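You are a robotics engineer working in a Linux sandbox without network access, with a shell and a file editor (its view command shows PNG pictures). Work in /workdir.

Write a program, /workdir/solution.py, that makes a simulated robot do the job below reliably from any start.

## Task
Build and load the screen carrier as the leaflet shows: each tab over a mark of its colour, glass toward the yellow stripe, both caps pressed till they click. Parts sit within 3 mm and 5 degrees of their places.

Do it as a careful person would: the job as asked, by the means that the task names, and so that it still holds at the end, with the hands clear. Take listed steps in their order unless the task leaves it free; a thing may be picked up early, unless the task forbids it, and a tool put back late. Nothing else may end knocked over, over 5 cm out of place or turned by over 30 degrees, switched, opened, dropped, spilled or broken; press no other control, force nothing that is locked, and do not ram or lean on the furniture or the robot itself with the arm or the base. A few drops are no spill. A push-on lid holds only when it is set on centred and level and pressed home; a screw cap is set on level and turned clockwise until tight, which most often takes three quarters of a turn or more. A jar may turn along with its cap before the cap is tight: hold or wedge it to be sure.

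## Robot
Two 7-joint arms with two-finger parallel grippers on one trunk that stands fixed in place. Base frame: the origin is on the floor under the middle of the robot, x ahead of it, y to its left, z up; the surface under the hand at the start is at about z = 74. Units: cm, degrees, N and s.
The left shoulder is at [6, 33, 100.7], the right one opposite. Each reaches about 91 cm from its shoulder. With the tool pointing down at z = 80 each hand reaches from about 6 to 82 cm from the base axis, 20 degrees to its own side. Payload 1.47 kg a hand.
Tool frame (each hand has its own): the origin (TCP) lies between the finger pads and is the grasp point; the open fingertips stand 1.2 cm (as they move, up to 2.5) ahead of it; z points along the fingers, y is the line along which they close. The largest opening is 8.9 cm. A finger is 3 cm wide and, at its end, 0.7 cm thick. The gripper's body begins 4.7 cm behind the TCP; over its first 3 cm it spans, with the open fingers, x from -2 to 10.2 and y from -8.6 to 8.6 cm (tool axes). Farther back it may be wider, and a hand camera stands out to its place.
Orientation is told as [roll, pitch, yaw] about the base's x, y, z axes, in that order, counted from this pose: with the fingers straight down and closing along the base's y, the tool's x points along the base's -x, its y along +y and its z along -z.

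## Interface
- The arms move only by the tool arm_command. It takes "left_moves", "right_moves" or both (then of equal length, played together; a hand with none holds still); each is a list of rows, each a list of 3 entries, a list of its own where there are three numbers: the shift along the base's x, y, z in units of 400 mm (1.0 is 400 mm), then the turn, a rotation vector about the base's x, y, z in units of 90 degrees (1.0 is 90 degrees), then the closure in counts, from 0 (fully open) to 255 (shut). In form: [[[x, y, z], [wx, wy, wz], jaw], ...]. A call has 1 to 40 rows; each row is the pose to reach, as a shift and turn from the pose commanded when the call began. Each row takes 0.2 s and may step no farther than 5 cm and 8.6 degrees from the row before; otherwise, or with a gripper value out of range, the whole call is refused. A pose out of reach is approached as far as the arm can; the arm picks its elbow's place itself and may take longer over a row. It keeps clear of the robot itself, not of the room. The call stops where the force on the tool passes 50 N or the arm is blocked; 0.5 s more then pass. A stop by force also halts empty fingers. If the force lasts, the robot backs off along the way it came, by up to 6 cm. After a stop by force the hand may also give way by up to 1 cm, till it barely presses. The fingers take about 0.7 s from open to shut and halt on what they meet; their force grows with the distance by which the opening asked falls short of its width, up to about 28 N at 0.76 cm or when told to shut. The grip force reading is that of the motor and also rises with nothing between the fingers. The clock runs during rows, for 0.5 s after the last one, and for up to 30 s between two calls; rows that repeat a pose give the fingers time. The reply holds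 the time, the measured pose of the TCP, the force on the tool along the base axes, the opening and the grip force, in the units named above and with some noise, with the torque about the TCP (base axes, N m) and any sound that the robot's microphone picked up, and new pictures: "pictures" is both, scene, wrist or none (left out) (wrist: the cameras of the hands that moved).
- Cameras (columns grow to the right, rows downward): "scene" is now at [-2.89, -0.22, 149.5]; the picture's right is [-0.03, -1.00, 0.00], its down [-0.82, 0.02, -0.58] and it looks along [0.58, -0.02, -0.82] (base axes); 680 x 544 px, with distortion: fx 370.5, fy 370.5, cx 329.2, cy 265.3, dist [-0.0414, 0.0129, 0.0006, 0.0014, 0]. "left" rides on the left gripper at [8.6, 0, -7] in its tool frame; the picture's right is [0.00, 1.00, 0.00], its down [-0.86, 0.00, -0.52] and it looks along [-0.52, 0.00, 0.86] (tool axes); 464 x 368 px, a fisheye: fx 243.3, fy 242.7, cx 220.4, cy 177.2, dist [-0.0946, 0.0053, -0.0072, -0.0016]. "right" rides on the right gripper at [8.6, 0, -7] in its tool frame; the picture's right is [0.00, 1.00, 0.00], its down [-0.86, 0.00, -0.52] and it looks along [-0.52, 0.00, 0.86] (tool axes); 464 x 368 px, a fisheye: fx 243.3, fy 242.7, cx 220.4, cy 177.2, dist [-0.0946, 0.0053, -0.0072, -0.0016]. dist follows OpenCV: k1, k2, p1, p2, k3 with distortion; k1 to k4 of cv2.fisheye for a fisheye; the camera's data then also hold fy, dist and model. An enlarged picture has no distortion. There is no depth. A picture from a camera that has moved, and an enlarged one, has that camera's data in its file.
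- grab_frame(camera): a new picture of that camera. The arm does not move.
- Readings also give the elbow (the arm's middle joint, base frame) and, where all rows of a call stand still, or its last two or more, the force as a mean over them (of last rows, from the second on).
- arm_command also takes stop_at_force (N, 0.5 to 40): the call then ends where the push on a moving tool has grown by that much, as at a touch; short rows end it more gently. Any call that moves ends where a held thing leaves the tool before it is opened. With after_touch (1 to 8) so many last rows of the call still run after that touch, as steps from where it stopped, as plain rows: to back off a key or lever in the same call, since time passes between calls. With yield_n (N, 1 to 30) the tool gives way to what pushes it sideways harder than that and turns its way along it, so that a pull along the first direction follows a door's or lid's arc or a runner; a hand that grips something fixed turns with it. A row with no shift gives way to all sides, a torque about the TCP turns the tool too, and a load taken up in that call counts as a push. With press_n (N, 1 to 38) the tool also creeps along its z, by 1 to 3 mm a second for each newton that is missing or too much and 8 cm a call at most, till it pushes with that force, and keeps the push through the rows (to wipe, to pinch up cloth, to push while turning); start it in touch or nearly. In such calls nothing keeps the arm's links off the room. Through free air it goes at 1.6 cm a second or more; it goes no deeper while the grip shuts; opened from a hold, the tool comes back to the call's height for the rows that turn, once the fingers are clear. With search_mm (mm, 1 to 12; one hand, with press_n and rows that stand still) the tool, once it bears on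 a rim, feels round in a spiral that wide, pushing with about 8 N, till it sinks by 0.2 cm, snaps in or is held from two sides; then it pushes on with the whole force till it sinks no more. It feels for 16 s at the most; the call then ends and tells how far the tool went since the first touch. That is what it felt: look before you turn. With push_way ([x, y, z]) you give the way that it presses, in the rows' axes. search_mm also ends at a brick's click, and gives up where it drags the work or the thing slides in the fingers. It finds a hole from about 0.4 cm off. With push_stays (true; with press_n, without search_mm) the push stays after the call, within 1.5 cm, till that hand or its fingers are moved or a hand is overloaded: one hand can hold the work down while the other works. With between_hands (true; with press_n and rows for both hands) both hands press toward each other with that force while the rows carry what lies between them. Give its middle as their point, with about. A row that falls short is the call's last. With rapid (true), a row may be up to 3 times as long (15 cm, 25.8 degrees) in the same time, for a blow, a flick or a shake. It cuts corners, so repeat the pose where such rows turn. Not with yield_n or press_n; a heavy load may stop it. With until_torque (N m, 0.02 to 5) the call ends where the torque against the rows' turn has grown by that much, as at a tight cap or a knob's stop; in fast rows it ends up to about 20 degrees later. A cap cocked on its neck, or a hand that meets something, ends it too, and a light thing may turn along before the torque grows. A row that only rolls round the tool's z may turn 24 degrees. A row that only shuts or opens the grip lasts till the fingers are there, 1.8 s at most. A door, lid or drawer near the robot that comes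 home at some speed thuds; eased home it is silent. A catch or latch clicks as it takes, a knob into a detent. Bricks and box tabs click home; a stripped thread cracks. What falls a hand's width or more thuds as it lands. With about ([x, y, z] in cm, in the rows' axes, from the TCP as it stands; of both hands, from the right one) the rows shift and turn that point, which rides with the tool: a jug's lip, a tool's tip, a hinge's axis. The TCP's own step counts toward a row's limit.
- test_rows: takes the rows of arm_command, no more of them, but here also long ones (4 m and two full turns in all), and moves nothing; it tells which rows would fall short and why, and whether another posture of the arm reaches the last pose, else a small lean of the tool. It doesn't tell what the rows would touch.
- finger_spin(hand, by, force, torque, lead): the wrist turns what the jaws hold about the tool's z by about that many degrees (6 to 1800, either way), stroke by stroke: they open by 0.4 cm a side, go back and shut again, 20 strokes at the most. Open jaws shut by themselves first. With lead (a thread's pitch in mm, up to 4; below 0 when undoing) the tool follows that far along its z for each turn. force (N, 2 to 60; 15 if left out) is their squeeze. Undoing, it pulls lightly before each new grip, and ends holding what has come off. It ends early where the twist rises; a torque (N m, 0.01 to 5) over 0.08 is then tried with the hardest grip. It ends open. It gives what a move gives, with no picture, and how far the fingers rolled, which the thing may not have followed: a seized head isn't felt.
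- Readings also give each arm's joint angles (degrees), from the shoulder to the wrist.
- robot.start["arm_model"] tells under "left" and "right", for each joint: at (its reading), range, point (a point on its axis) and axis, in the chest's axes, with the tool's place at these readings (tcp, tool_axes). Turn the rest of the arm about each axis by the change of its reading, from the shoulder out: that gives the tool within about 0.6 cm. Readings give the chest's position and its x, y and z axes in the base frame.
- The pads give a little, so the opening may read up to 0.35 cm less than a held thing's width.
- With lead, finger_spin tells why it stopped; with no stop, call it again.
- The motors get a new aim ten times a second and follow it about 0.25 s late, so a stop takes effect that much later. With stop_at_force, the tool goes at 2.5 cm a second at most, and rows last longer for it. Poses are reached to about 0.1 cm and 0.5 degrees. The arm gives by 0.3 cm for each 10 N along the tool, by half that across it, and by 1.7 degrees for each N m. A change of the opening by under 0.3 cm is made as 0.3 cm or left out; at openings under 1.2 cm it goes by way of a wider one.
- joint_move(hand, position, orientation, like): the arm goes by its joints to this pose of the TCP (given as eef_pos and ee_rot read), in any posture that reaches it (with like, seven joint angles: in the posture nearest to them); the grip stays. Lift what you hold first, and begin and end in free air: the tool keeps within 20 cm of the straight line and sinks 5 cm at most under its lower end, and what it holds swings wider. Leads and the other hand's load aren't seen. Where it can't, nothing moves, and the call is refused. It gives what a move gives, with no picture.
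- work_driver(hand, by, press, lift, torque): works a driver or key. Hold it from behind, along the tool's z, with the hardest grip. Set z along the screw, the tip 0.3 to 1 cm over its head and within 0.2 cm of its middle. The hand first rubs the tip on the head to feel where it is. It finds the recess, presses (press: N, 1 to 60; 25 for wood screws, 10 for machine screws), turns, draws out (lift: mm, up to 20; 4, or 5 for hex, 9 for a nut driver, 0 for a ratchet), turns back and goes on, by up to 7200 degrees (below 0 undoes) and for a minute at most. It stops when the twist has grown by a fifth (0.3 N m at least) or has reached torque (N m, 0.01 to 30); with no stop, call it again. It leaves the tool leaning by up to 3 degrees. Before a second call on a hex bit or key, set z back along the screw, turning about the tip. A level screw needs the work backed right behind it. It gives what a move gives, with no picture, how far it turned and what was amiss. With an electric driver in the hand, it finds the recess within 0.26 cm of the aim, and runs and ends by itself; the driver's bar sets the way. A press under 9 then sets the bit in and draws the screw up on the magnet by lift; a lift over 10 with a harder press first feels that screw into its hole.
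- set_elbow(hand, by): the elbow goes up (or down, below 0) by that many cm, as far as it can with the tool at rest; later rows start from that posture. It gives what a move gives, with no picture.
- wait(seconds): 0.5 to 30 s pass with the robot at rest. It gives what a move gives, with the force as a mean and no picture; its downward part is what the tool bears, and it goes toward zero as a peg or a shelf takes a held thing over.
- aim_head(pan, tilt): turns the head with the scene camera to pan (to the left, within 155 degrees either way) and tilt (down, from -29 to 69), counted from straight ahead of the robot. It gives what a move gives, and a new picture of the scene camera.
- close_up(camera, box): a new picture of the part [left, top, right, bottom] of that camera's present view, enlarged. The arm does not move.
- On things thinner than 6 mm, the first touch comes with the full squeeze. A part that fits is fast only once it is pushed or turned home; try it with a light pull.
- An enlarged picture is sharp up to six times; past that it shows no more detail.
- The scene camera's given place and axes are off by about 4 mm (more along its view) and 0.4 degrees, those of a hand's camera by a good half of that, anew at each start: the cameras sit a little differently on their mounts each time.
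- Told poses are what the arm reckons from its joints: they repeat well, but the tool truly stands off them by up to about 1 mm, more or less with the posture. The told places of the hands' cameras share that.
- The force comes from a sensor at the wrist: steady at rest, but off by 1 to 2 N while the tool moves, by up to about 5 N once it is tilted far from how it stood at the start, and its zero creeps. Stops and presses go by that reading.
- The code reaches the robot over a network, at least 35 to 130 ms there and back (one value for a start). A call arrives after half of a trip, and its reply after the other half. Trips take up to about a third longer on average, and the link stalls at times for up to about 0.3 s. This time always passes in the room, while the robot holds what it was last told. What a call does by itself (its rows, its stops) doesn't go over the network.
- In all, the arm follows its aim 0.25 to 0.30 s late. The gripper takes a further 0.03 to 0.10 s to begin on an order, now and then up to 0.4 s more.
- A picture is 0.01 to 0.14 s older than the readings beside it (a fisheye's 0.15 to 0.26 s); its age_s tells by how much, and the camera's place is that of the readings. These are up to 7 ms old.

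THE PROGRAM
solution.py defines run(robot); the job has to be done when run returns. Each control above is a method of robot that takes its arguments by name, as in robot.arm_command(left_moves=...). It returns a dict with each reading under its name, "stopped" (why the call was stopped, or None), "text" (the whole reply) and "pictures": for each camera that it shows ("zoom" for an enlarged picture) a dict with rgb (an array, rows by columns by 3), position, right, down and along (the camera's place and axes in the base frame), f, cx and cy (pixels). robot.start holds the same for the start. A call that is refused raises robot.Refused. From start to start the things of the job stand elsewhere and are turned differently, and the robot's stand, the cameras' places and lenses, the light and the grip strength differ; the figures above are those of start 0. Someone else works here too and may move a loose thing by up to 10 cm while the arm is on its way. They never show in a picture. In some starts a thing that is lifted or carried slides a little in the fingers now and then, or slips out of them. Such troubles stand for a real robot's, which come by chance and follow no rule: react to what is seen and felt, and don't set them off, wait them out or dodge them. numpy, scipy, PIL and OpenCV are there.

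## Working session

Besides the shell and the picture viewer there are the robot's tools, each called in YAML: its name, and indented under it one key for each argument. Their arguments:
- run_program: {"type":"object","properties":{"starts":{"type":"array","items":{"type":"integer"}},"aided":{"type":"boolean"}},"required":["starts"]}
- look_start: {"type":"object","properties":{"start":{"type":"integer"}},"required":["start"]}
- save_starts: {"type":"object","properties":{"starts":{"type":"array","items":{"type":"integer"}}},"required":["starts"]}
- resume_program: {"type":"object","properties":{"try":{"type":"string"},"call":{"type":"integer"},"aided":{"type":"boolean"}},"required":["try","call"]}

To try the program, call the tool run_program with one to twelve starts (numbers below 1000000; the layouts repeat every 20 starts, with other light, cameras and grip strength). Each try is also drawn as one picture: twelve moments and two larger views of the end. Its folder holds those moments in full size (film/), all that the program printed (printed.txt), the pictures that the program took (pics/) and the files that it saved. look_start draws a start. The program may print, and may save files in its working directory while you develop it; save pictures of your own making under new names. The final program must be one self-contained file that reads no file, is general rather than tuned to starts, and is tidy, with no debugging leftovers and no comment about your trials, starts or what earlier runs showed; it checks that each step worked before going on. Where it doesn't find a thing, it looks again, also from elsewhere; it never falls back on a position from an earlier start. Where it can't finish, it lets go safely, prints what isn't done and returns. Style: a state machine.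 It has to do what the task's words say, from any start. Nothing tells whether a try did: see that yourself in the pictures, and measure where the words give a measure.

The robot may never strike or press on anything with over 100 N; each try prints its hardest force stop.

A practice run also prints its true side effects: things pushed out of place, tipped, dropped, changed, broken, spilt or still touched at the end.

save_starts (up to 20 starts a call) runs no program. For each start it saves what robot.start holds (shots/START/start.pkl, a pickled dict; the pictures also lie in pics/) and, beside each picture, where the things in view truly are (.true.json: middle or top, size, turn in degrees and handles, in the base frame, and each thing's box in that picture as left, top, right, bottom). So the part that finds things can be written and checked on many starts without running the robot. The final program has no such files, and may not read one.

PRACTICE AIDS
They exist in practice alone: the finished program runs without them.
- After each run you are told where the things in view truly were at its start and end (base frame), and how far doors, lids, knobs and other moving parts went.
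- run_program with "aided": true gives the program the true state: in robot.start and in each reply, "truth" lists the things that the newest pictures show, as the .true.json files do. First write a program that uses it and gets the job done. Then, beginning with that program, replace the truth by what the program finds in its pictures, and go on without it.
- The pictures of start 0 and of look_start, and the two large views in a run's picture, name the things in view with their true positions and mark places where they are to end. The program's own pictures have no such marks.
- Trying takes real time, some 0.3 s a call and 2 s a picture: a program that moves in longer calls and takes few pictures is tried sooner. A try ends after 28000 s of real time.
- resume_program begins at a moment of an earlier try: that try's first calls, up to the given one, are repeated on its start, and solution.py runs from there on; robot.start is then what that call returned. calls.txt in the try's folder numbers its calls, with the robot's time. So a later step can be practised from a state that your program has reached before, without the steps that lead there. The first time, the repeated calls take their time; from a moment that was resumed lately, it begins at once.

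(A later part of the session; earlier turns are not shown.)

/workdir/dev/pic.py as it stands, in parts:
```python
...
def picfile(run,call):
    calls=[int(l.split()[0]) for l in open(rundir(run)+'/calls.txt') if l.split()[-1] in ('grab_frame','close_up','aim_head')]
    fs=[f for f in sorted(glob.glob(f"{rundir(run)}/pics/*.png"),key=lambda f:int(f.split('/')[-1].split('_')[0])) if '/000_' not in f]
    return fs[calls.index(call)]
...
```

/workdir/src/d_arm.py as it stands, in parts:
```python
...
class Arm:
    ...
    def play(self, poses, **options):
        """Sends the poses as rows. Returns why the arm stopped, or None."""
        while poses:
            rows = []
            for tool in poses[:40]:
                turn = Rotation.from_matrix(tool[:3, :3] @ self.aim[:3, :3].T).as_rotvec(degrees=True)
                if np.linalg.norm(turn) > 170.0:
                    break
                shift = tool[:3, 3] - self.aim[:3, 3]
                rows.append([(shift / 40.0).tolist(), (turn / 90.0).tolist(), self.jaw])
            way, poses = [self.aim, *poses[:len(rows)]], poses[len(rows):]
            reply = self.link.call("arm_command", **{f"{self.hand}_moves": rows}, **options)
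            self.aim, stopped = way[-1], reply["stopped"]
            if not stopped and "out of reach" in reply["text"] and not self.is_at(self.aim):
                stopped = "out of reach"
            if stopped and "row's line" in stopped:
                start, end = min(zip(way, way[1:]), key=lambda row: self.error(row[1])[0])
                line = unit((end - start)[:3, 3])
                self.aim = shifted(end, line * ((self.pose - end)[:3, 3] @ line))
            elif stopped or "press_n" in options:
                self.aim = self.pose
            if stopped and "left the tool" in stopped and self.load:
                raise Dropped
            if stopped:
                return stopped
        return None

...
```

View /workdir/view/a.png

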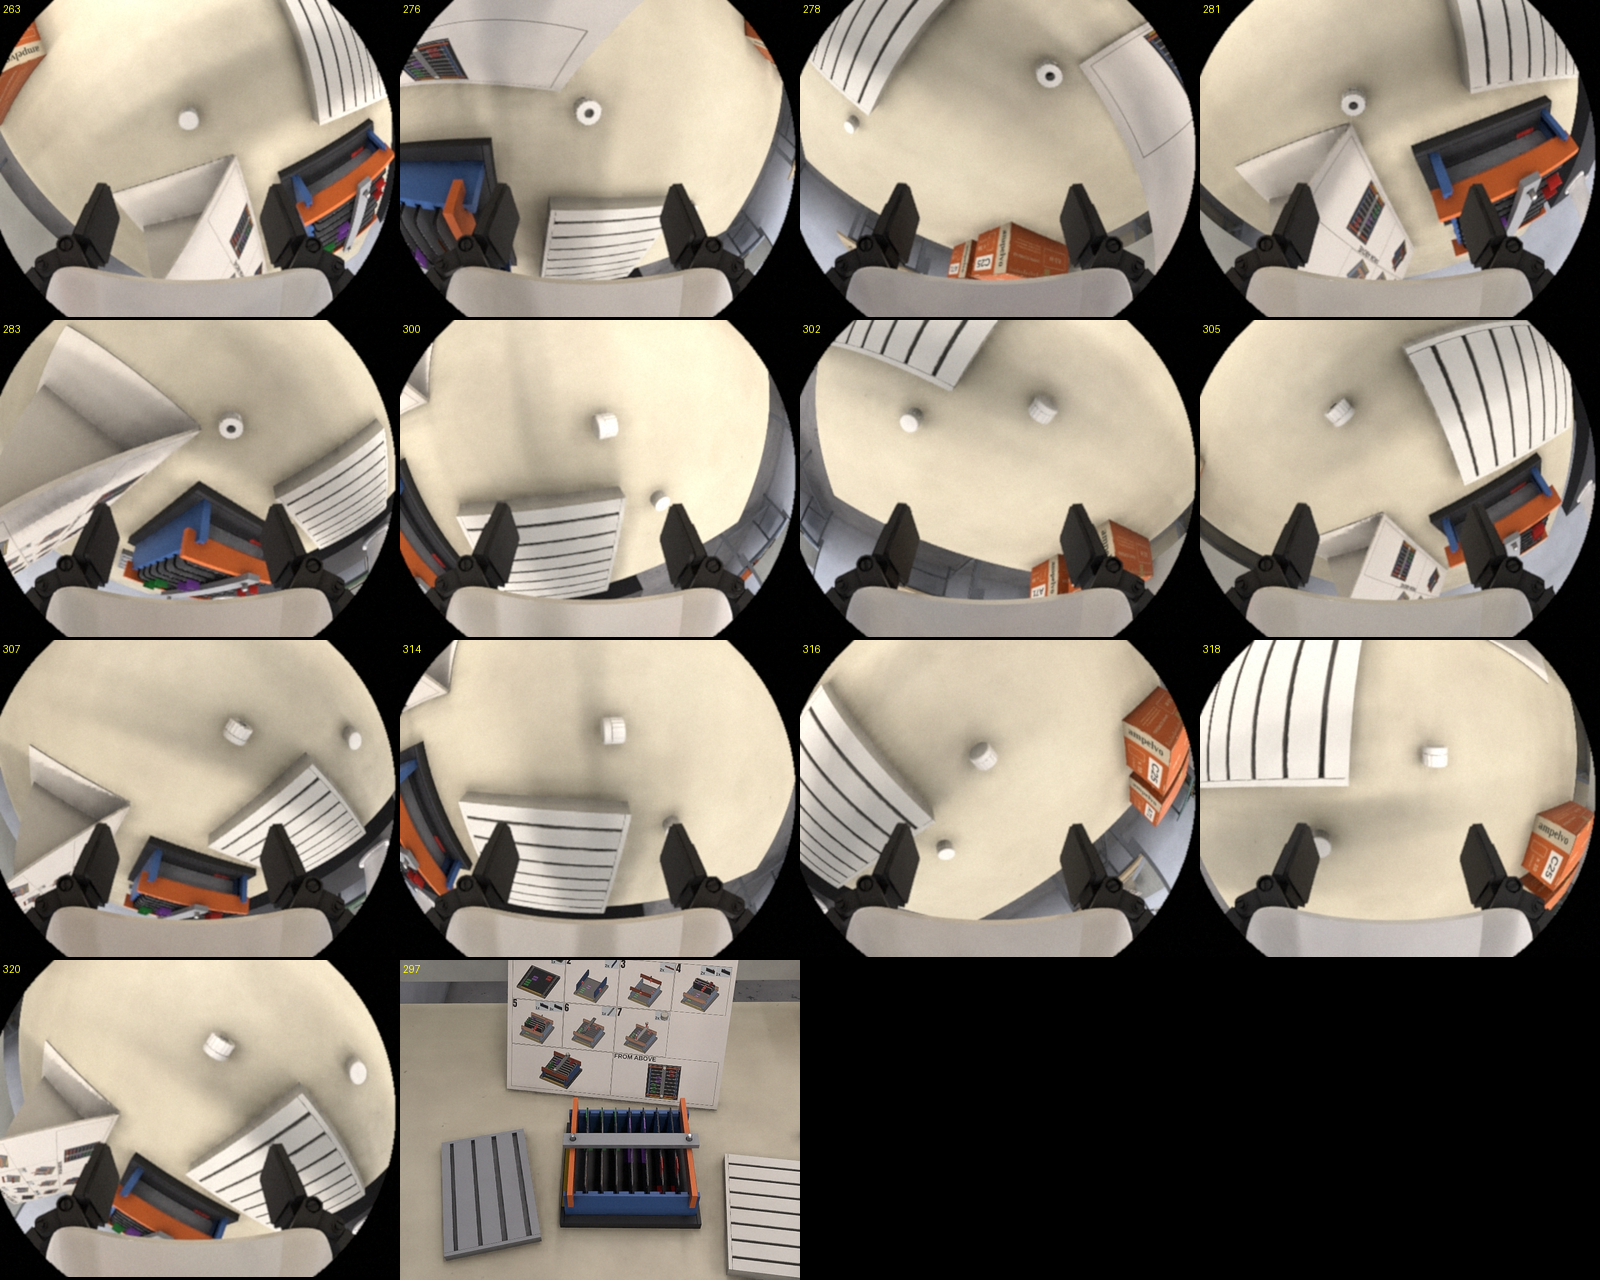

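```bash
cd /workdir; awk 'NR>=300' runs/074_start2012/calls.txt | sed 's/ s / /; s/arm_command/A/; s/close_up/z/; s/grab_frame/G/; s/aim_head/H/' | awk '{printf "%s%s ",$3,$1}'; C=$(awk '$NF=="grab_frame" && $1>325 {printf "%s,",$1}' runs/074_start2012/calls.txt | cut -d, -f1-24); echo; echo $C; python3 dev/pic.py 074_start2012 ${C} 6 300
```

```text
A300 G301 A302 H303 z304 z305 z306 set_elbow307 A308 G309 A310 A311 A312 A313 A314 A315 A316 A317 A318 G319 A320 A321 A322 A323 A324 A325 A326 G327 A328 A329 A330 A331 A332 A333 A334 G335 A336 G337 A338 A339 A340 A341 A342 A343 A344 H345 z346 z347 z348 A349 G350 A351 G352 A353 A354 G355 A356 G357 A358 H359 z360 z361 z362 set_elbow363 A364 G365 A366 G367 A368 G369 A370 A371 G372 A373 H374 z375 z376 z377 A378 G379 set_elbow380 A381 G382 A383 A384 G385 A386 G387 A388 H389 z390 z391 z392 A393 G394 A395 G396 A397 G398 set_elbow399 A400 G401 A402 H403 z404 z405 z406 A407 G408 A409 G410 A411 A412 G413 A414 G415 A416 H417 z418 z419 z420 set_elbow421 A422 G423 A424 G425 A426 G427 A428 A429 G430 A431 H432 z433 z434 z435 A436 G437 A438 A439 A440 A441 A442 A443 A444 G445 A446 A447 A448 A449 A450 A451 A452 G453 A454 A455 A456 A457 A458 A459 A460 A461 H462 z463 z464 z465 A466 G467 A468 G469 A470 A471 G472 A473 G474 A475 H476 z477 z478 z479 set_elbow480 A481 G482 A483 G484 A485 G486 A487 A488 G489 A490 H491 z492 z493 z494 A495 G496 set_elbow497 A498 G499 A500 A501 G502 A503 G504 A505 H506 z507 z508 z509 A510 G511 A512 G513 A514 G515 A516 G517 A518 H519 z520 z521 z522 A523 G524 A525 G526 A527 A528 G529 A530 G531 A532 H533 z534 z535 z536 set_elbow537 A538 G539 A540 G541 A542 G543 A544 A545 G546 A547 
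327,335,337,350,352,355,357,365,367,369,372,379,382,385,387,394,396,398,401,408,410,413,415,423
```

View /workdir/view/a.png

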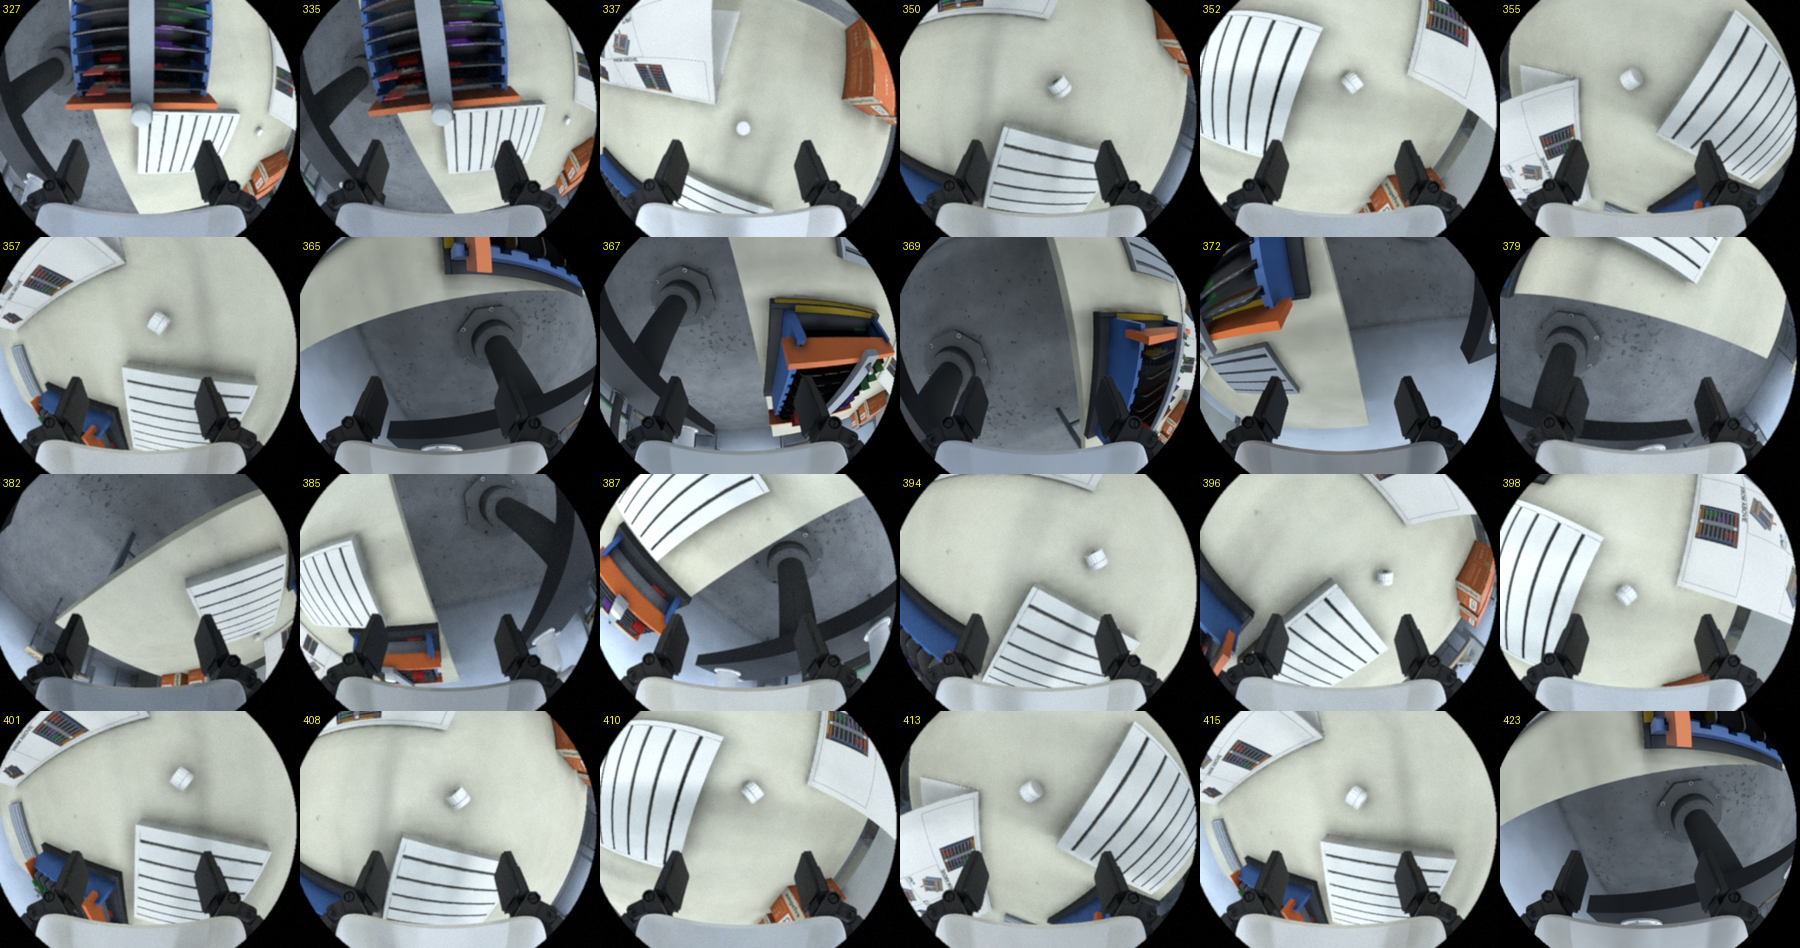

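```bash
cd /workdir; sed -n 150,236p dev/tail.py; cat src/b_volume.py; ls dev; grep -h cameras runs/075_*/log.txt; grep -h "STATE 1[23]" runs/075_*/log.txt
```

```text
_plan_push = plan_push
def plan_push(*a):
    s = _plan_push(*a)
    if s: L("      shove", s.hand, f"c{s.cost:.1f}", F(unframe(s.tool @ DOWN), 1), F(s.shift, 0))
    return s
_take = Job.take
def take(arm, tool, grip):
    r = _take(arm, tool, grip); j = _S["job"]
    if not r:
        L("      MISS")
        if j.load: j.head_view(tool[:3, 3] + np.array([(0, -14, -8), (0, 14, 18)]))
    return r
Job.take = staticmethod(take)
_ways_out = ways_out
def ways_out(*a):
    w = _ways_out(*a); L("      shove ways", *[F(x[0], 0) for x in w[:12:3]]); return w
def _plain(p): return dict(rgb=p.rgb.astype(np.uint8), focal=p.focal, centre=p.centre, fisheye=p.fisheye, pose=p.pose, blockers=list(p.blockers))
_give_up = Job.give_up
def give_up(self, trouble):
    L("GIVE UP", trouble)
    return _give_up(self, trouble)
Job.give_up = give_up

# ---- injected drops
DROP_STEPS = lambda rng: []
STOP_AFTER = 99
SEED = 0
TUMBLE = []
_travel, _init, _choose = Arm.travel, Job.__init__, Job.choose
def init(self, robot):
    _init(self, robot)
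    _S["rng"] = np.random.default_rng(int(abs(sum(robot.start["left_eef_pos"]) * 1000 + sum(robot.start["right_eef_pos"]) * 37)) + sum(int(p["rgb"][::9, ::9].sum()) for p in robot.start["pictures"].values()) + SEED)
    _S["drops"] = list(DROP_STEPS(_S["rng"])); L("drops", _S["drops"])
Job.__init__ = init
Job.choose = lambda self: None if len(self.bench.built) >= STOP_AFTER else _choose(self)
def travel(self, tool, opening=None, clear=CLEAR_HEIGHT):
    j = _S["job"]
    if self.load and len(j.bench.built) in _S["drops"] and distance(tool, self.pose) > 5:
        _S["drops"].remove(len(j.bench.built))
        poses = self.route(tool, clear)
        if TUMBLE: poses = steps([self.aim, raised(self.aim, 5), raised(self.aim, 8) @ frame(pitch=TUMBLE[0]), raised(self.aim, -1) @ frame(pitch=TUMBLE[0])], 3); TUMBLE.append(TUMBLE.pop(0)); poses += poses[-1:] * 3
        k = int(_S["rng"].integers(3, max(4, min(len(poses) - 2, 22))))
        if TUMBLE: k = len(poses) - 2
        rows = []
        for i, p in enumerate(poses[:k + 2]):
            turn = Rotation.from_matrix(p[:3, :3] @ self.aim[:3, :3].T).as_rotvec(degrees=True)
            rows.append([((p[:3, 3] - self.aim[:3, 3]) / 40).tolist(), (turn / 90).tolist(), SHUT if i < k else int(255 * (1 - (self.opening + 1.0) / 8.89))])
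        L("INJECT drop at row", k, "of", len(poses))
        self.link.call("arm_command", **{f"{self.hand}_moves": rows})
        self.jaw, self.aim = rows[-1][2], self.pose
        raise Dropped
    return _travel(self, tool, opening, clear)
Arm.travel = travel


# ---- saved states, for resuming
import io as _io, base64 as _b64
_NAMED = {k.name: k for k in _KINDS + [RACK, LEAFLET]}
class _P(_pickle.Pickler):
    def persistent_id(self, o): return ("kind", o.name) if isinstance(o, Kind) else ("part", o.kind.name, o.pose) if isinstance(o, Part) else None
class _U(_pickle.Unpickler):
    def persistent_load(self, p): return _NAMED[p[1]] if p[0] == "kind" else Part(_NAMED[p[1]], p[2])
_choose2 = Job.choose
def choose(self):
    f = f"state{len(self.bench.built)}.pkl"
    if not _os.path.exists(f):
        _P(open(f, "wb")).dump(dict(n=_S["n"], bench=vars(self.bench), scene=self.scene_correction, drag=self.drag, berth=self.berth, arms={h: (a.jaw, a.aim, a.camera_correction) for h, a in self.arms.items()}))
        L("STATE", len(self.bench.built), "call", _S["n"])
    return _choose2(self)
Job.choose = choose
RESUME = None
_find_base = Job.find_base
def find_base(self):
    global RESUME
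    if not RESUME: return _find_base(self)
    d = _U(_io.BytesIO(_b64.b64decode(RESUME))).load(); RESUME = None
    vars(self.bench).update(d["bench"]); self.scene_correction, self.drag = d["scene"], d["drag"]; _S["n"] = d["n"]; _S["job"] = self; self.berth = d.get("berth", self.bench.base)
    for h, a in self.arms.items(): a.jaw, a.aim, a.camera_correction = d["arms"][h]
    if not DROPPED: return self.choose
    name, pose, last, _S["n"] = DROPPED
    self.seat = self.bench.todo[0]; self.part = min((p for p in self.bench.loose if p.kind.name == name), key=lambda p: distance(p.pose, np.array(pose)))
    self.part.pose = np.array(last)
    for a in self.arms.values(): a.aim = a.pose; a.set_jaw(a.opening)
    self.arm = self.arms["right"]
    return self.recover
DROPPED = None
Job.find_base = find_base
# ---------------------------------------------------------------- bodies that may lie any way round

TINTS = [*HUES, "black", "plain", "grey", "white"]
LOOKALIKES = {"black": ["plain"], "plain": ["black", "grey", "white"],
              "grey": ["plain", "white", "black"], "white": ["plain", "grey"]}


def block(tint, xs, ys, zs):
    """A coloured box, from its extents along the three axes."""
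    return tint, *np.array([xs, ys, zs], float).T


def buried(points, blocks):
    return np.any([np.all((points > low) & (points < high), axis=-1) for _, low, high in blocks], axis=0)


def faces(blocks):
    """The colour, centre, normal and two half sides of each face that is more than a line."""
    for (tint, low, high), axis, side in itertools.product(blocks, range(3), (-1, 1)):
        out, first, second = np.roll(np.diag(high - low) / 2, -axis, axis=0)
        if min(first.sum(), second.sum()) > 0.06:
            yield tint, (low + high) / 2 + side * out, side * unit(out), first, side * second


def skin_of(blocks, spacing=0.35):
    """Samples of a body's surface. Each row holds a point, its normal, its area and its colour."""
    rows = []
    for tint, centre, normal, *sides in faces(blocks):
        counts = np.ceil(2 * np.linalg.norm(sides, axis=1) / spacing)
        shares = list(itertools.product(*((2 * np.arange(count) + 1) / count - 1 for count in counts)))
        points, area = centre + np.array(shares) @ sides, 4 * np.linalg.norm(np.cross(*sides)) / len(shares)
        bare = ~buried(points + 0.005 * normal, blocks)
        rows += [[*point, *normal, area, TINTS.index(tint)] for point in points[bare]]
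    return np.array(rows)


def contour_of(blocks):
    """The edges of a body's faces, for fitting from any side."""
    rows = []
    for tint, centre, normal, *sides in faces(blocks):
        edges = outline(centre + np.array([(-1, -1), (1, -1), (1, 1), (-1, 1)]) @ sides, tint, normal=normal)
        points, out = edges[:, :3], 0.005 * edges[:, 6:9]
        alike = [each for each in blocks if each[0] == tint]
        beneath, beyond = points + out - 0.05 * normal, points + out - 0.005 * normal
        edges[:, 15] = ~buried(beneath, blocks)
        rows.append(edges[~buried(points - out + 0.005 * normal, blocks) & ~buried(beyond, alike)])
    return np.vstack(rows)


def corners_of(boxes):
    return np.vstack([carry(pose, list(itertools.product(*zip(low, high)))) for pose, low, high in boxes])


def overlap(boxes, obstacles, margin=0.0):
    """How deep the boxes get into the obstacles and the margin round them, in all.

    Each is a pose with two corners. The boxes may have many poses each, and there is a sum for each of them.
    """
    total = np.zeros(boxes[0][0].shape[:-2])
    for (poses, low, high), (pose, other_low, other_high) in itertools.product(boxes, obstacles):
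        local, half, other_half = inverse(pose) @ poses, (high - low) / 2, (other_high - other_low) / 2
        offset = carry(local, [low + half]).reshape(*total.shape, 3) - other_low - other_half
        near = np.all(np.abs(offset) < other_half + np.abs(local[..., :3, :3]) @ half + margin, axis=-1)
        if near.any():
            turns = local[near][:, :3, :3]
            own = np.swapaxes(turns, 1, 2)
            crossed = [unit(np.cross(own, axis) + 1e-6) for axis in np.eye(3)]
            axes = np.concatenate([own, np.broadcast_to(np.eye(3), own.shape), *crossed], axis=1)
            gaps = np.abs(dot(axes, offset[near][:, None])) - np.abs(axes @ turns) @ half - np.abs(axes) @ other_half
            total[near] += np.maximum(0.0, margin - gaps.max(axis=1))
    return total


class Clues:
    """What a picture shows beyond the known blocks: for each colour, from -1 (not here) to 1 (here, and new)."""

    def __init__(self, picture, known):
        self.picture, self.eye = picture, picture.pose[:3, 3]
        size = picture.rgb.shape[1::-1]
        step = picture.focal[0] / 100
        rays = picture.rays(np.stack(np.meshgrid(*(np.arange(step / 2, side, step) for side in size)), -1))
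        depths = np.array([pierce(self.eye, rays, pose, low, high) for pose, _, low, high in known])
        shown = np.array([tint for _, tint, _, _ in known])[depths.argmin(axis=0)]
        seen = picture.sees(self.eye + 20.0 * rays)

        def full(layer):
            return cv2.resize(np.float32(layer), size, interpolation=cv2.INTER_NEAREST)

        def explained(tint):
            return full(ndimage.maximum_filter(np.isin(shown, [tint, "any", *LOOKALIKES.get(tint, [])]), 5))

        self.depth = full(ndimage.minimum_filter(np.where(seen, depths.min(axis=0), 0.0), 2))
        self.gains = np.array([picture.tint(tint) * (2 - explained(tint)) - 1 for tint in TINTS])
        logs = cv2.GaussianBlur(np.log(picture.rgb + 25), (0, 0), 0.8)
        slopes = np.gradient(logs, axis=1) + 1j * np.gradient(logs, axis=0)
        grain = np.sum(slopes ** 2, axis=2) / (np.sum(np.abs(slopes) ** 2, axis=2) + 0.003)
        self.grain = ndimage.gaussian_filter(grain, 1.2)    # each edge's normal, with its angle doubled

    def find(self, points):
        """The points' pixels, their rows and columns, and whether they are in open view."""
        pixels = self.picture.project(points)
        cells = tuple(np.clip(pixels[..., 1 - k] + 0.5, 0, self.depth.shape[k] - 1).astype(int) for k in (0, 1))
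        return pixels, cells, norm(points - self.eye) < self.depth[cells] + 0.8

    def gain(self, points, tints):
        _, cells, in_view = self.find(points)
        return self.gains[(tints, *cells)] * in_view

    def colours(self, poses, skin, strictness):
        """For each pose, the area of the skin that the picture bears out, less that which it denies."""
        facing = np.maximum(0.0, dot(unit(carry(inverse(poses), [self.eye]) - skin[:, :3]), skin[:, 3:6]))
        gains = self.gain(carry(poses, skin[:, :3]), skin[:, 7].astype(int))
        return (np.maximum(-strictness, gains) * facing) @ skin[:, 6]

    def lines(self, poses, edges):
        """For each pose, the share of the edges that run along edges of the picture."""
        pixels, cells, in_view = self.find(carry(poses, edges[:, :3]))
        along = unit(self.picture.project(carry(poses, edges[:, :3] + 0.1 * edges[:, 3:6])) - pixels) @ (1, -1j)
        usable = clean(edges, carry(inverse(poses), [self.eye])) & in_view
        return np.mean(-(self.grain[cells] * along ** 2).real * usable, axis=1)


brief.sh
capneg.py
capshow.py
capsit.py
capsit2.py
capstat.py
cases.py
e1.py
e2.py
e3.py
e4.py
e5.py
e6.py
e7.py
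e8.py
ed.py
exp.py
exp2.py
exp3.py
facing.py
firsts.py
handshow.py
hazard.py
held.py
ins.py
insp.py
lg.sh
lib0.py
lib1.py
mod.py
montage.py
ov.py
pic.py
reach.py
rect.py
redrop.py
resume.sh
salv.sh
scrstat.py
scrstop.py
sheet.py
show.py
summ.py
surv.py
t_cal.py
t_cal2.py
t_cal3.py
t_cap.py
t_clash.py
t_col.py
t_crowd.py
t_face.py
t_fall.py
t_far.py
t_gain.py
t_hand.py
t_hold.py
t_hook.py
t_lines.py
t_one.py
t_pass.py
t_plan.py
t_plan2.py
t_plan3.py
t_post.py
t_rect.py
t_salv.py
t_scores.py
t_scr.py
t_search.py
t_shove.py
t_stock.py
t_stock2.py
t_view.py
t_wedge.py
t_z.py
tail.py
tally.sh
varsum.sh
x_press.py
x_pull.py
x_step.py
x_var.py
      cameras [0.13 -0.06 0.05 0.11 0.14 -0.31] [0.20 -0.10 -0.10 -0.20 -0.33 -0.41] [65.41 11.63 74.00 -98.82 0.00 0.00]
      cameras [-0.18 -0.04 0.06 0.08 0.15 -0.18] [0.10 0.14 -0.10 -0.08 -0.15 0.02] [49.23 -4.64 74.00 -90.79 0.00 0.00]
STATE 12 call 329
STATE 13 call 362
STATE 12 call 282
STATE 13 call 322
```

```bash
cd /workdir; cat dev/cases.py dev/t_cap.py dev/capshow.py dev/capneg.py dev/capstat.py; cat src/e_rescue.py; ls runs/*/case*.pkl | wc -l
```

```text
import sys,glob,pickle; sys.path.insert(0,'/workdir/dev')
from mod import *
from PIL import Image
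KINDS={k.name:k for k in [BASE,HOLDER,PANEL,RAIL,BAR,CAP,*SCREENS.values()]}
def pic(d):
    p=Picture.__new__(Picture); p.__dict__.update(d); p.rgb=p.rgb.astype(np.float32); p.tints={}; return p
def load(f):
    d=pickle.load(open(f,'rb')); P=lambda l:[Part(KINDS[n],p) for n,p in l]
    b=Bench(); b.base,b.holder,b.leaflet,b.built,b.todo,b.loose=d['base'],d['holder'],d['leaflet'],P(d['built']),P(d['todo']),P(d['loose'])
    b.rack=d.get('rack'); d['bench']=b; d['pictures']=[pic(x) for x in d['pictures']]; d['head']=d['head'] and pic(d['head']); d['kind']=KINDS[d['part'][0]]
    d['name']=f.split('/')[-2].replace('start','')+f.split('/')[-1][4:-4].replace('1','').rjust(0)
    return d
def files(pats): return [f for p in pats.split(',') for f in sorted(glob.glob(f'/workdir/runs/{p}/case*.pkl'))]
def grid(ims,cols,f='/workdir/view/a.png'):
    h=max(i.shape[0] for i in ims); w=max(i.shape[1] for i in ims)
    ims=[np.pad(i,((0,h-i.shape[0]),(0,w-i.shape[1]),(0,0))) for i in ims]; ims+=[ims[0]*0]*(-len(ims)%cols)
    Image.fromarray(np.vstack([np.hstack(ims[k:k+cols]) for k in range(0,len(ims),cols)])).save(f)
if __name__=='__main__':
    ims=[]; which=[int(k) for k in sys.argv[2].split(',')]
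    for f in files(sys.argv[1]):
        d=load(f)
        for k in which:
            im=d['pictures'][k].rgb.astype(np.uint8)[:300].copy(); cv2.putText(im,d['name'],(4,16),0,.6,(255,0,255),2); ims.append(im)
    grid(ims,4)
import sys; sys.path.insert(0,'/workdir/dev')
from ov import *
ims=[]
for run,k in [('015_start1',101),('015_start1',94),('014_start0',83),('014_start0',88)]:
    d=fits(run)[k]; p=picture(run,d); c=p.project(d['pose'][:3,3]).astype(int)
    r=int(2.2*p.focal[0]/np.linalg.norm(d['pose'][:3,3]-p.pose[:3,3]))
    a=p.rgb[max(0,c[1]-r):c[1]+r,max(0,c[0]-r):c[0]+r].astype(np.uint8)
    ims.append(cv2.resize(a,(360,360),interpolation=cv2.INTER_CUBIC)); print(len(d['edges']))
grid(ims,4)
import sys; sys.path.insert(0,'/workdir/dev')
from cases import *
def tile(p,pose,size=160,dots=True,r=2.2):
    c=carry(pose,[(0,0,-.85)]); s=size/2/(r*p.focal[0]/norm(c[0]-p.pose[:3,3])); o=p.project(c)[0]
    im=cv2.warpAffine(p.rgb.astype(np.uint8),np.c_[np.eye(2)*s,size/2-s*o],(size,size),flags=cv2.INTER_CUBIC)
    e=CAP.contour; e=e[clean(e,carry(inverse(pose),p.pose[:3,3]))]
    if dots:
        for x,y in (p.project(carry(pose,e[:,:3]))-o)*s+size/2: cv2.circle(im,(int(x+.5),int(y+.5)),0,(255,0,0),-1)
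    return im
if __name__=='__main__':
    ims=[]
    for a in sys.argv[1:]:
        r,cs=a.split(':')
        for c in cs.split(','):
            d=load(f'/workdir/runs/{r}/case{c}.pkl')
            ims+=[tile(p,d['found']) for p in d['pictures'][-4:]]; cv2.putText(ims[-4],c,(4,16),0,.55,(255,0,255),2)
    grid(ims,8)
import sys; sys.path.insert(0,'/workdir/dev')
from ov import *
import os
ANY=outline(circle(0,0,-0.12,1.085,16),"any",wall=False)
FREE=(0.2,0.1,0.3,0.3,1.0,0.0)
P=[];N=[]
for run in sorted(os.listdir('/workdir/runs')):
    if run[:3] not in ('043','044'): continue
    F=fits(run); first=True
    for k,d in enumerate(F):
        if d and tuple(d['freedom'])==FREE and d['edges'].shape==CAP.edges.shape and np.allclose(d['edges'],CAP.edges):
            p=picture(run,d)
            P.append([fit([p],E,d['guess'],FREE,0.4).support for E in (CAP.edges,ANY,CAP.contour)])
        if d and tuple(d['freedom'])==FREE and d['edges'].shape==BAR.edges.shape and np.allclose(d['edges'],BAR.edges):
            p=picture(run,d)
            for u in (-9.4,9.4):
                s=[fit([p],E,d['pose']@frame(u,0,1.7),FREE,0.4) for E in (CAP.edges,ANY,CAP.contour)]
                if s[0].visible>20: N.append([x.support for x in s])
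print(len(P),np.percentile(P,[0,2,5,10,50],axis=0).round(2)); print(len(N),np.percentile(N,[50,90,98,100],axis=0).round(2))
import sys,re,glob
for pre in sys.argv[1:]:
  for d in sorted(glob.glob(f'/workdir/runs/{pre}*')):
    L=open(d+'/log.txt').read().split('\n'); 
    for i,l in enumerate(L):
        if l.startswith('insert cap'):
            out=[]; 
            pl=next(x for x in L[i::-1] if x.startswith('      plan')); tilt=pl.split('] [')[-1].split()
            home=86+float(tilt[2])
            for m in L[i+1:i+16]:
                if m.startswith(('choose','align','recover')): out.append(m.split()[0]); break
                p=re.search(r'n\d+ \[(\S+) (\S+) (\S+)\]',m)
                if p and 'stop_at_force\': 10' in m: out.append(f"feel {float(p[3])-home:.2f}"+('*' if 'force changed' in m else ''))
                if p and 'search_mm' in m: out.append(f"search {float(p[3])-home:.2f} "+re.search(r'touch: (\[.*?\])',m+'touch: []')[1]+(' SNAP' if 'snap' in m else ''))
                s=re.search(r'cap sup (\S+)',m)
                if s: out.append('sits '+s[1])
            print(d[-7:].strip('start_'),'off',tilt[0],'tilt',tilt[4],*out,sep=' | ')
# ---------------------------------------------------------------- grips on a part that lies or is held any way round

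HANDOVER = 6.0
MEETING_HEIGHT = TABLE + 32.0


@dataclass
class Grips:
    """Grips on one part, or a single one."""
    tools: np.ndarray       # the tool's pose in the part's frame as the fingers close
    holds: np.ndarray       # the same once they have turned the part square to them
    spans: np.ndarray       # what lies between the fingers
    openings: np.ndarray
    costs: np.ndarray

    def __getitem__(self, picks):
        return Grips(*(each[picks] for each in vars(self).values()))

    def best(self, costs, count):
        """The cheapest, with these costs added."""
        return replace(self, costs=self.costs + costs)[np.argsort(self.costs + costs)[:count]]

    def sweep(self, pose, backs):
        """The hand's boxes on its way in to each grip."""
        return [each for back in backs for each in hand_boxes(pose @ self.tools @ frame(z=-back), self.openings)]

    def closed(self, pose):
        return finger_boxes(pose @ self.tools, self.spans)


def usual_grips(kind):
    return np.array([frame(yaw=turn) @ grip_pose(offset, kind.depth, yaw, tilt)
                     for offset, yaw, tilt in kind.grips for turn in kind.turns])


def cap_grips():
    """Across any diameter and from any side."""
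    rows = []
    for yaw, tilt, offset, depth in itertools.product(
            range(0, 360, 15), range(-180, 180, 15), (-0.7, 0, 0.7), (0.4, 0.8)):
        tool = frame(0.0, 0.0, -CAP.size[2] / 2, yaw, tilt) @ frame(offset, 0.0, FINGERTIP - depth) @ DOWN
        rows.append((tool, tool, CAP.size[1], CAP.size[1] + 1.5, abs(tilt) / 60 + abs(offset) + 2 * (0.8 - depth)))
    return Grips(*map(np.array, zip(*rows)))


@cache
def all_grips(kind):
    """Across the faces from all round the rim, even a little askew, and across the edges from either side."""
    if kind is CAP:
        return cap_grips()
    length, width, height = kind.size
    along = np.linspace(-1, 1, 9) * max(0.0, length / 2 - 1.5)
    up = np.linspace(-1, 1, 3) * max(0.0, height / 2 - 1.2)
    rims = [(frame(), along), (frame(z=-height, pitch=180.0), along),
            *((frame(end * length / 2, 0.0, -height / 2, pitch=90.0 * end), up) for end in (-1, 1))]
    rows = [(tool, tool, width, width + 1.3, 0.0) for tool in usual_grips(kind)]
    for (rim, offsets), depth, yaw, tilt, askew in itertools.product(
            rims, {kind.depth, min(kind.depth, 1.3)}, (0, 180), range(-60, 61, 20), (-25, 0, 25)):
        opening = width + 1.3 + depth * np.tan(np.radians(abs(askew)))
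        cost = 1.5 * (1 - depth / kind.depth) + abs(tilt) / 50 + abs(askew) / 15
        for offset in np.unique(offsets):
            hold = grip_pose(offset, depth, yaw, tilt)
            tool = frame(z=-depth / 2, roll=askew) @ frame(z=depth / 2) @ hold
            rows.append((rim @ tool, rim @ hold, width, opening, cost + 0.1 * abs(offset)))
    for side, beyond, yaw, tilt, offset in itertools.product(
            (-90, 90), (-0.05, 0.8), (0, 180), range(-30, 31, 15), np.unique(along)):
        face = frame(z=-height / 2, roll=side) @ frame(z=width / 2)
        tool = face @ grip_pose(offset, width + beyond, yaw, tilt) @ frame(z=FINGERTIP - fingertip(height))
        rows.append((tool, tool, height, height + 1.4, 1.0 - beyond + abs(tilt) / 10 + 0.1 * abs(offset)))
    grips = Grips(*map(np.array, zip(*rows)))
    if kind.is_screen:
        grips = grips[overlap(grips.closed(np.eye(4)), [(np.eye(4), *box(kind.tab, 0.0, -1.6, 2.0, 2.9, 2.0))]) == 0]
    return grips[overlap(grips.sweep(np.eye(4), [0.0]), boxes_of([Part(kind, np.eye(4))]), 0.1) == 0]


def other(hand):
    return next(each for each in SHOULDERS if each != hand)


@dataclass
class Goal:
    """A seat to be filled, and the boxes of what stands round it."""
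    kind: Kind
    pose: np.ndarray
    obstacles: list

    def directly(self, hand, holds):
        """The cost of setting the part in from each of these holds."""
        kind, tools = self.kind, self.pose @ holds
        tilt = np.degrees(np.arccos(np.clip(-holds[:, 2, 2], -1, 1)))
        offset = np.abs((holds @ (0.0, 0.0, 1.5, 1.0))[:, 0])
        unfit = (np.abs(holds[:, 1, 1]) < 0.85) | (tilt > 42.0) | (offset > 0.35 * kind.size[0])
        clash, usual = (overlap(hand_boxes(each, kind.openings[1]), self.obstacles)
                        for each in (tools, self.pose @ usual_grips(kind)[:1]))
        return (np.maximum(strain(hand, tools), strain(hand, raised(tools, kind.entry + HOVER)))
                + IMPOSSIBLE * unfit + 15 * np.maximum(0.0, clash - usual) ** 2
                + tilt / 20 + (offset / kind.size[0] * 6) ** 2)

    @property
    def least_cost(self):
        return min(self.directly(hand, usual_grips(self.kind)).min() for hand in SHOULDERS)

    def outlook(self, hand, grips):
        """The cost of getting the part in from each of these grips, directly or by way of the other hand."""
        options = [self.directly(hand, frame(yaw=turn) @ grips.holds) for turn in self.kind.turns]
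        takers = usual_grips(self.kind)
        costs = self.directly(other(hand), takers)
        for k, turn in itertools.product(np.argsort(costs)[:8], self.kind.turns):
            taker = hand_boxes(frame(yaw=turn) @ takers[k], self.kind.size[1] + 2.0)
            options.append(HANDOVER + costs[k] + 5 * overlap(hand_boxes(grips.holds, grips.openings), taker, 1.0))
        return np.minimum(np.min(options, axis=0), 3 * HANDOVER)


def plan_salvage(goal, pose, obstacles, tried):
    """The hand and the grip with which to take up a part that lies in this pose."""
    grips, options = all_grips(goal.kind), []
    for hand in SHOULDERS:
        tools = pose @ grips.tools
        costs = np.maximum(strain(hand, tools), strain(hand, tools @ frame(z=-5.0))) + 3 * (1 + tools[:, 2, 2]) ** 2
        costs += sum(8.0 * (np.abs(tools - tool).max(axis=(1, 2)) < 1.0) for tool in tried)
        near = grips.best(costs, 900)
        near = near.best(6 * overlap(near.sweep(pose, (0.0, 2.0, 5.0)) + near.closed(pose), obstacles, 0.25), 200)
        descent = near.sweep(raised(pose, 3.0), [5.0]) + near.sweep(raised(pose, 7.0), [5.0])
        near = near.best(6 * overlap(descent, obstacles + boxes_of([Part(goal.kind, pose)]), 0.5), 100)
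        outlook = righting(near.holds)[1] if goal.kind is CAP else goal.outlook(hand, near)
        options.append((hand, near.best(outlook, 1)[0]))
    return min(options, key=lambda option: option[1].costs)


@dataclass
class Push:
    cost: float
    hand: str
    tool: np.ndarray        # where the fingers start from
    opening: float
    shift: np.ndarray


def pushes(part, things, tried):
    """For each end of the part and each of some lengths, the freest way to push it so far.

    The backs of shut fingers would ride over a thin edge, so that is raked with one finger's pad.
    """
    (length, _, height), obstacles, body = part.kind.size, boxes_of(things), boxes_of([part])
    thin = np.ptp(corners_of(body)[:, 2]) < 0.6
    opening, lean, turns = (4.0, -10.0, (90, 270)) if thin else (0.0, 0.0, range(0, 360, 90))
    nearest = corners_of(boxes_of(each for each in things if each.kind in (BASE, HOLDER, RACK)))[:, 0].min()
    middle = frame(*carry(part.pose, (0.0, 0.0, -height / 2)), heading(part.pose))
    swerves = np.array([middle @ frame(y=aside, yaw=yaw) @ inverse(middle)
                        for aside in (0, -0.5, 0.5) for yaw in (0, -6, 6)])
    for end, far in itertools.product((-1, 1), (5.0, 9.0, 13.0, 17.0)):
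        ahead, options = bearing(-end * part.pose[:3, 0]), []
        spots = carry(part.pose, [(end * length / 2, 0.0, -share * height) for share in (0.25, 0.5, 0.75)])
        starts = [frame(*place, ahead) @ frame(x=-back, pitch=lean) @ frame(x=opening / 2)
                  for place in spots for back in (1.6, 2.4)]
        tools = np.array([start @ grip_pose(0.0, 0.0, yaw, tilt)
                          for start in starts for yaw in turns for tilt in range(-30, 31, 15)])
        awkward = 10 * overlap(hand_boxes(tools, opening), body, 0.3) + 10 * (1 + tools[:, 2, 2])
        awkward += 1.5 * np.abs(tools[:, :3, 0] @ direction(ahead))
        awkward += 0.4 * norm(tools[:, :3, 3] + FINGERTIP * tools[:, :3, 2] - spots[1])
        awkward += sum(8.0 * (norm((tools - tool)[:, :3, 3]) < 4.0) for tool in tried)
        for veer in (-20, -10, 0, 10, 20):
            shift = far * direction(ahead + veer)
            stations = np.array([frame(*each) for each in np.linspace(0.0, shift, int(far))])
            jam = overlap(boxes_of([part], stations[:, None] @ swerves), obstacles, -0.2).min(axis=1)
            path = stations[:, None] @ tools
            costs = awkward + 30 * overlap(hand_boxes(path, opening), obstacles, 0.1).max(axis=0)
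            costs += 40 * (jam.max() - jam[0]) + abs(veer) / 15 + 0.15 * far
            costs += IMPOSSIBLE * (part.pose[0, 3] + shift[0] < nearest + 3.0 and shift[0] < 0)
            for hand in SHOULDERS:
                total = costs + strain(hand, path[[0, -1]]).max(axis=0)
                options.append(Push(total.min(), hand, tools[total.argmin()], opening, shift))
        yield min(options, key=lambda push: push.cost)


def plan_push(goal, part, things, tried, limit):
    """A push that brings a hemmed-in part to where it is easier to grip, or None if that costs over the limit."""
    best = None
    for push in sorted(pushes(part, things, tried), key=lambda push: push.cost):
        if push.cost + HANDOVER < limit:
            cost = push.cost + plan_salvage(goal, shifted(part.pose, push.shift), boxes_of(things), [])[1].costs
            if cost < limit:
                best, limit = replace(push, cost=cost), cost
    return best


def ways_out(arm, span, things):
    """Ways to draw the load from where it lies, the freest first: each a shift along a line and one straight up."""
    tool, part = arm.aim, arm.aim @ arm.load.pose
    leans = [direction(angle) * lean + (0.0, 0.0, 1.0) for angle in range(0, 360, 45) for lean in (0.5, 1.5, 5.0)]
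    lengthwise = [side * part[:3, 0] + (0.0, 0.0, 0.05) for side in (-1, 1)]
    lines = unit([(0.0, 0.0, 1.0), -tool[:3, 2], part[:3, 2], *lengthwise, *leans])
    ways = np.array([(line * length, (0.0, 0.0, max(1.0, 8.0 - line[2] * length)))
                     for line in lines[lines[:, 2] > 0.0] for length in (2.0, 5.0, 9.0, 14.0)])
    costs = 0.1 * norm(ways).sum(axis=1)
    rails = boxes_of(thing for thing in things if thing.kind is RAIL)   # they come off the panels at a touch
    for leg, share in itertools.product((0, 1), np.linspace(0.1, 1.0, 10)):
        tools = stacked([tool[:3, :3]] * len(ways), tool[:3, 3] + leg * ways[:, 0] + share * ways[:, leg])
        moving = boxes_of([arm.load], tools) + hand_boxes(tools, span)
        clash = overlap(moving, boxes_of(things), 0.1) + 5 * overlap(moving, rails, 0.3)
        costs += 0.1 * norm(ways[:, leg]) * (clash + 0.1 * strain(arm.hand, tools))
    return ways[np.argsort(costs)]


def plan_handover(goal, hand, load, span, ahead):
    """The grip by which the other hand takes the part over, and the part's pose in the air, about so far ahead."""
    giver, taker = inverse(load.pose), other(hand)
    giving = hand_boxes(giver, min(FULL_OPENING, span + 2.0))
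    grips = all_grips(goal.kind)
    grips = grips[(np.abs(grips.tools[:, 1, 1]) > 0.99) & (grips.costs < 2.0)]
    grips.openings = grips.spans + 2.0
    grips = grips.best(5 * overlap(grips.sweep(np.eye(4), (0.0, 4.0, 9.0)), giving, 1.5), 400)
    grips = grips.best(goal.outlook(taker, grips), 10)
    turns = Rotation.random(2500, random_state=0).as_matrix()
    poses = np.concatenate([stacked(turns, (ahead + x, 0.0, MEETING_HEIGHT)) for x in (-5.0, 2.0)])

    def awkward(hand, tools):
        side = np.sign(SHOULDERS[hand][1])
        crossing = np.maximum(0.0, 10.0 - side * (tools @ (0.0, 0.0, -WRIST_BACK, 1.0))[:, 1])
        return (strain(hand, tools) + strain(hand, tools @ frame(z=-12.0)) + crossing
                + 6 * (1 - tools[:, :3, 2] @ unit((0.2, -side, -0.9))) ** 2)

    costs = np.array([cost + awkward(taker, poses @ tool) for tool, cost in zip(grips.tools, grips.costs)])
    costs += awkward(hand, poses @ giver)
    picks = np.unravel_index(np.argsort(costs, axis=None)[:400], costs.shape)
    grips, poses, costs = grips[picks[0]], poses[picks[1]], costs[picks]
    for aside in np.sign(SHOULDERS[taker][1]) * np.array([0.0, 8.0, 16.0, 24.0]):
        coming = inverse(poses) @ frame(y=aside) @ poses @ grips.tools @ frame(z=-12.0)
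        costs += overlap(hand_boxes(coming, grips.openings), giving + boxes_of([Part(goal.kind, np.eye(4))]), 4.0)
    return replace(grips[costs.argmin()], costs=costs.min()), poses[costs.argmin()]


def plan_set_down(arm, attitude, things, ahead):
    """The easiest free spot and heading for the tool in this attitude, with the load just over the table."""
    spots = [(ahead + x, y, 0.0) for x in np.arange(-3.0, 13.0, 3.0) for y in np.arange(-48.0, 49.0, 3.0)]
    lowest = corners_of(boxes_of([arm.load], attitude) + hand_boxes(attitude, arm.opening))[:, 2].min()
    tools = [frame(z=TABLE + 0.3 - lowest, yaw=yaw) @ attitude for yaw in range(0, 360, 30)]
    tools = np.array([shifted(tool, spot) for tool in tools for spot in spots])
    obstacles = boxes_of(things)
    clash = overlap(boxes_of([arm.load], tools), obstacles, 5.0) + overlap(hand_boxes(tools, 4.0), obstacles, 2.5)
    return tools[np.argmin(strain(arm.hand, tools) + clash + 0.05 * norm((tools - arm.pose)[:, :3, 3]))]


def righting(holds):
    """For each hold on a cap, the tool's tilt that sets it down most nearly upright, and what is then amiss."""
    tools = np.array([frame(pitch=tilt) @ DOWN for tilt in range(-70, 71, 5)])
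    caps = tools[:, None] @ inverse(holds)
    floors = np.array([corners_of(hand_boxes(tool, CAP.size[1]))[:, 2].min() for tool in tools])
    falls = carry(caps, CAP.rim(0) + CAP.rim(-1))[..., 2].min(axis=-1) - floors[:, None]
    costs = np.degrees(np.arccos(np.clip(caps[..., 2, 2], -1, 1))) / 15 + 3 * np.maximum(0.0, falls)
    return tools[costs.argmin(axis=0)], costs.min(axis=0)
324
```

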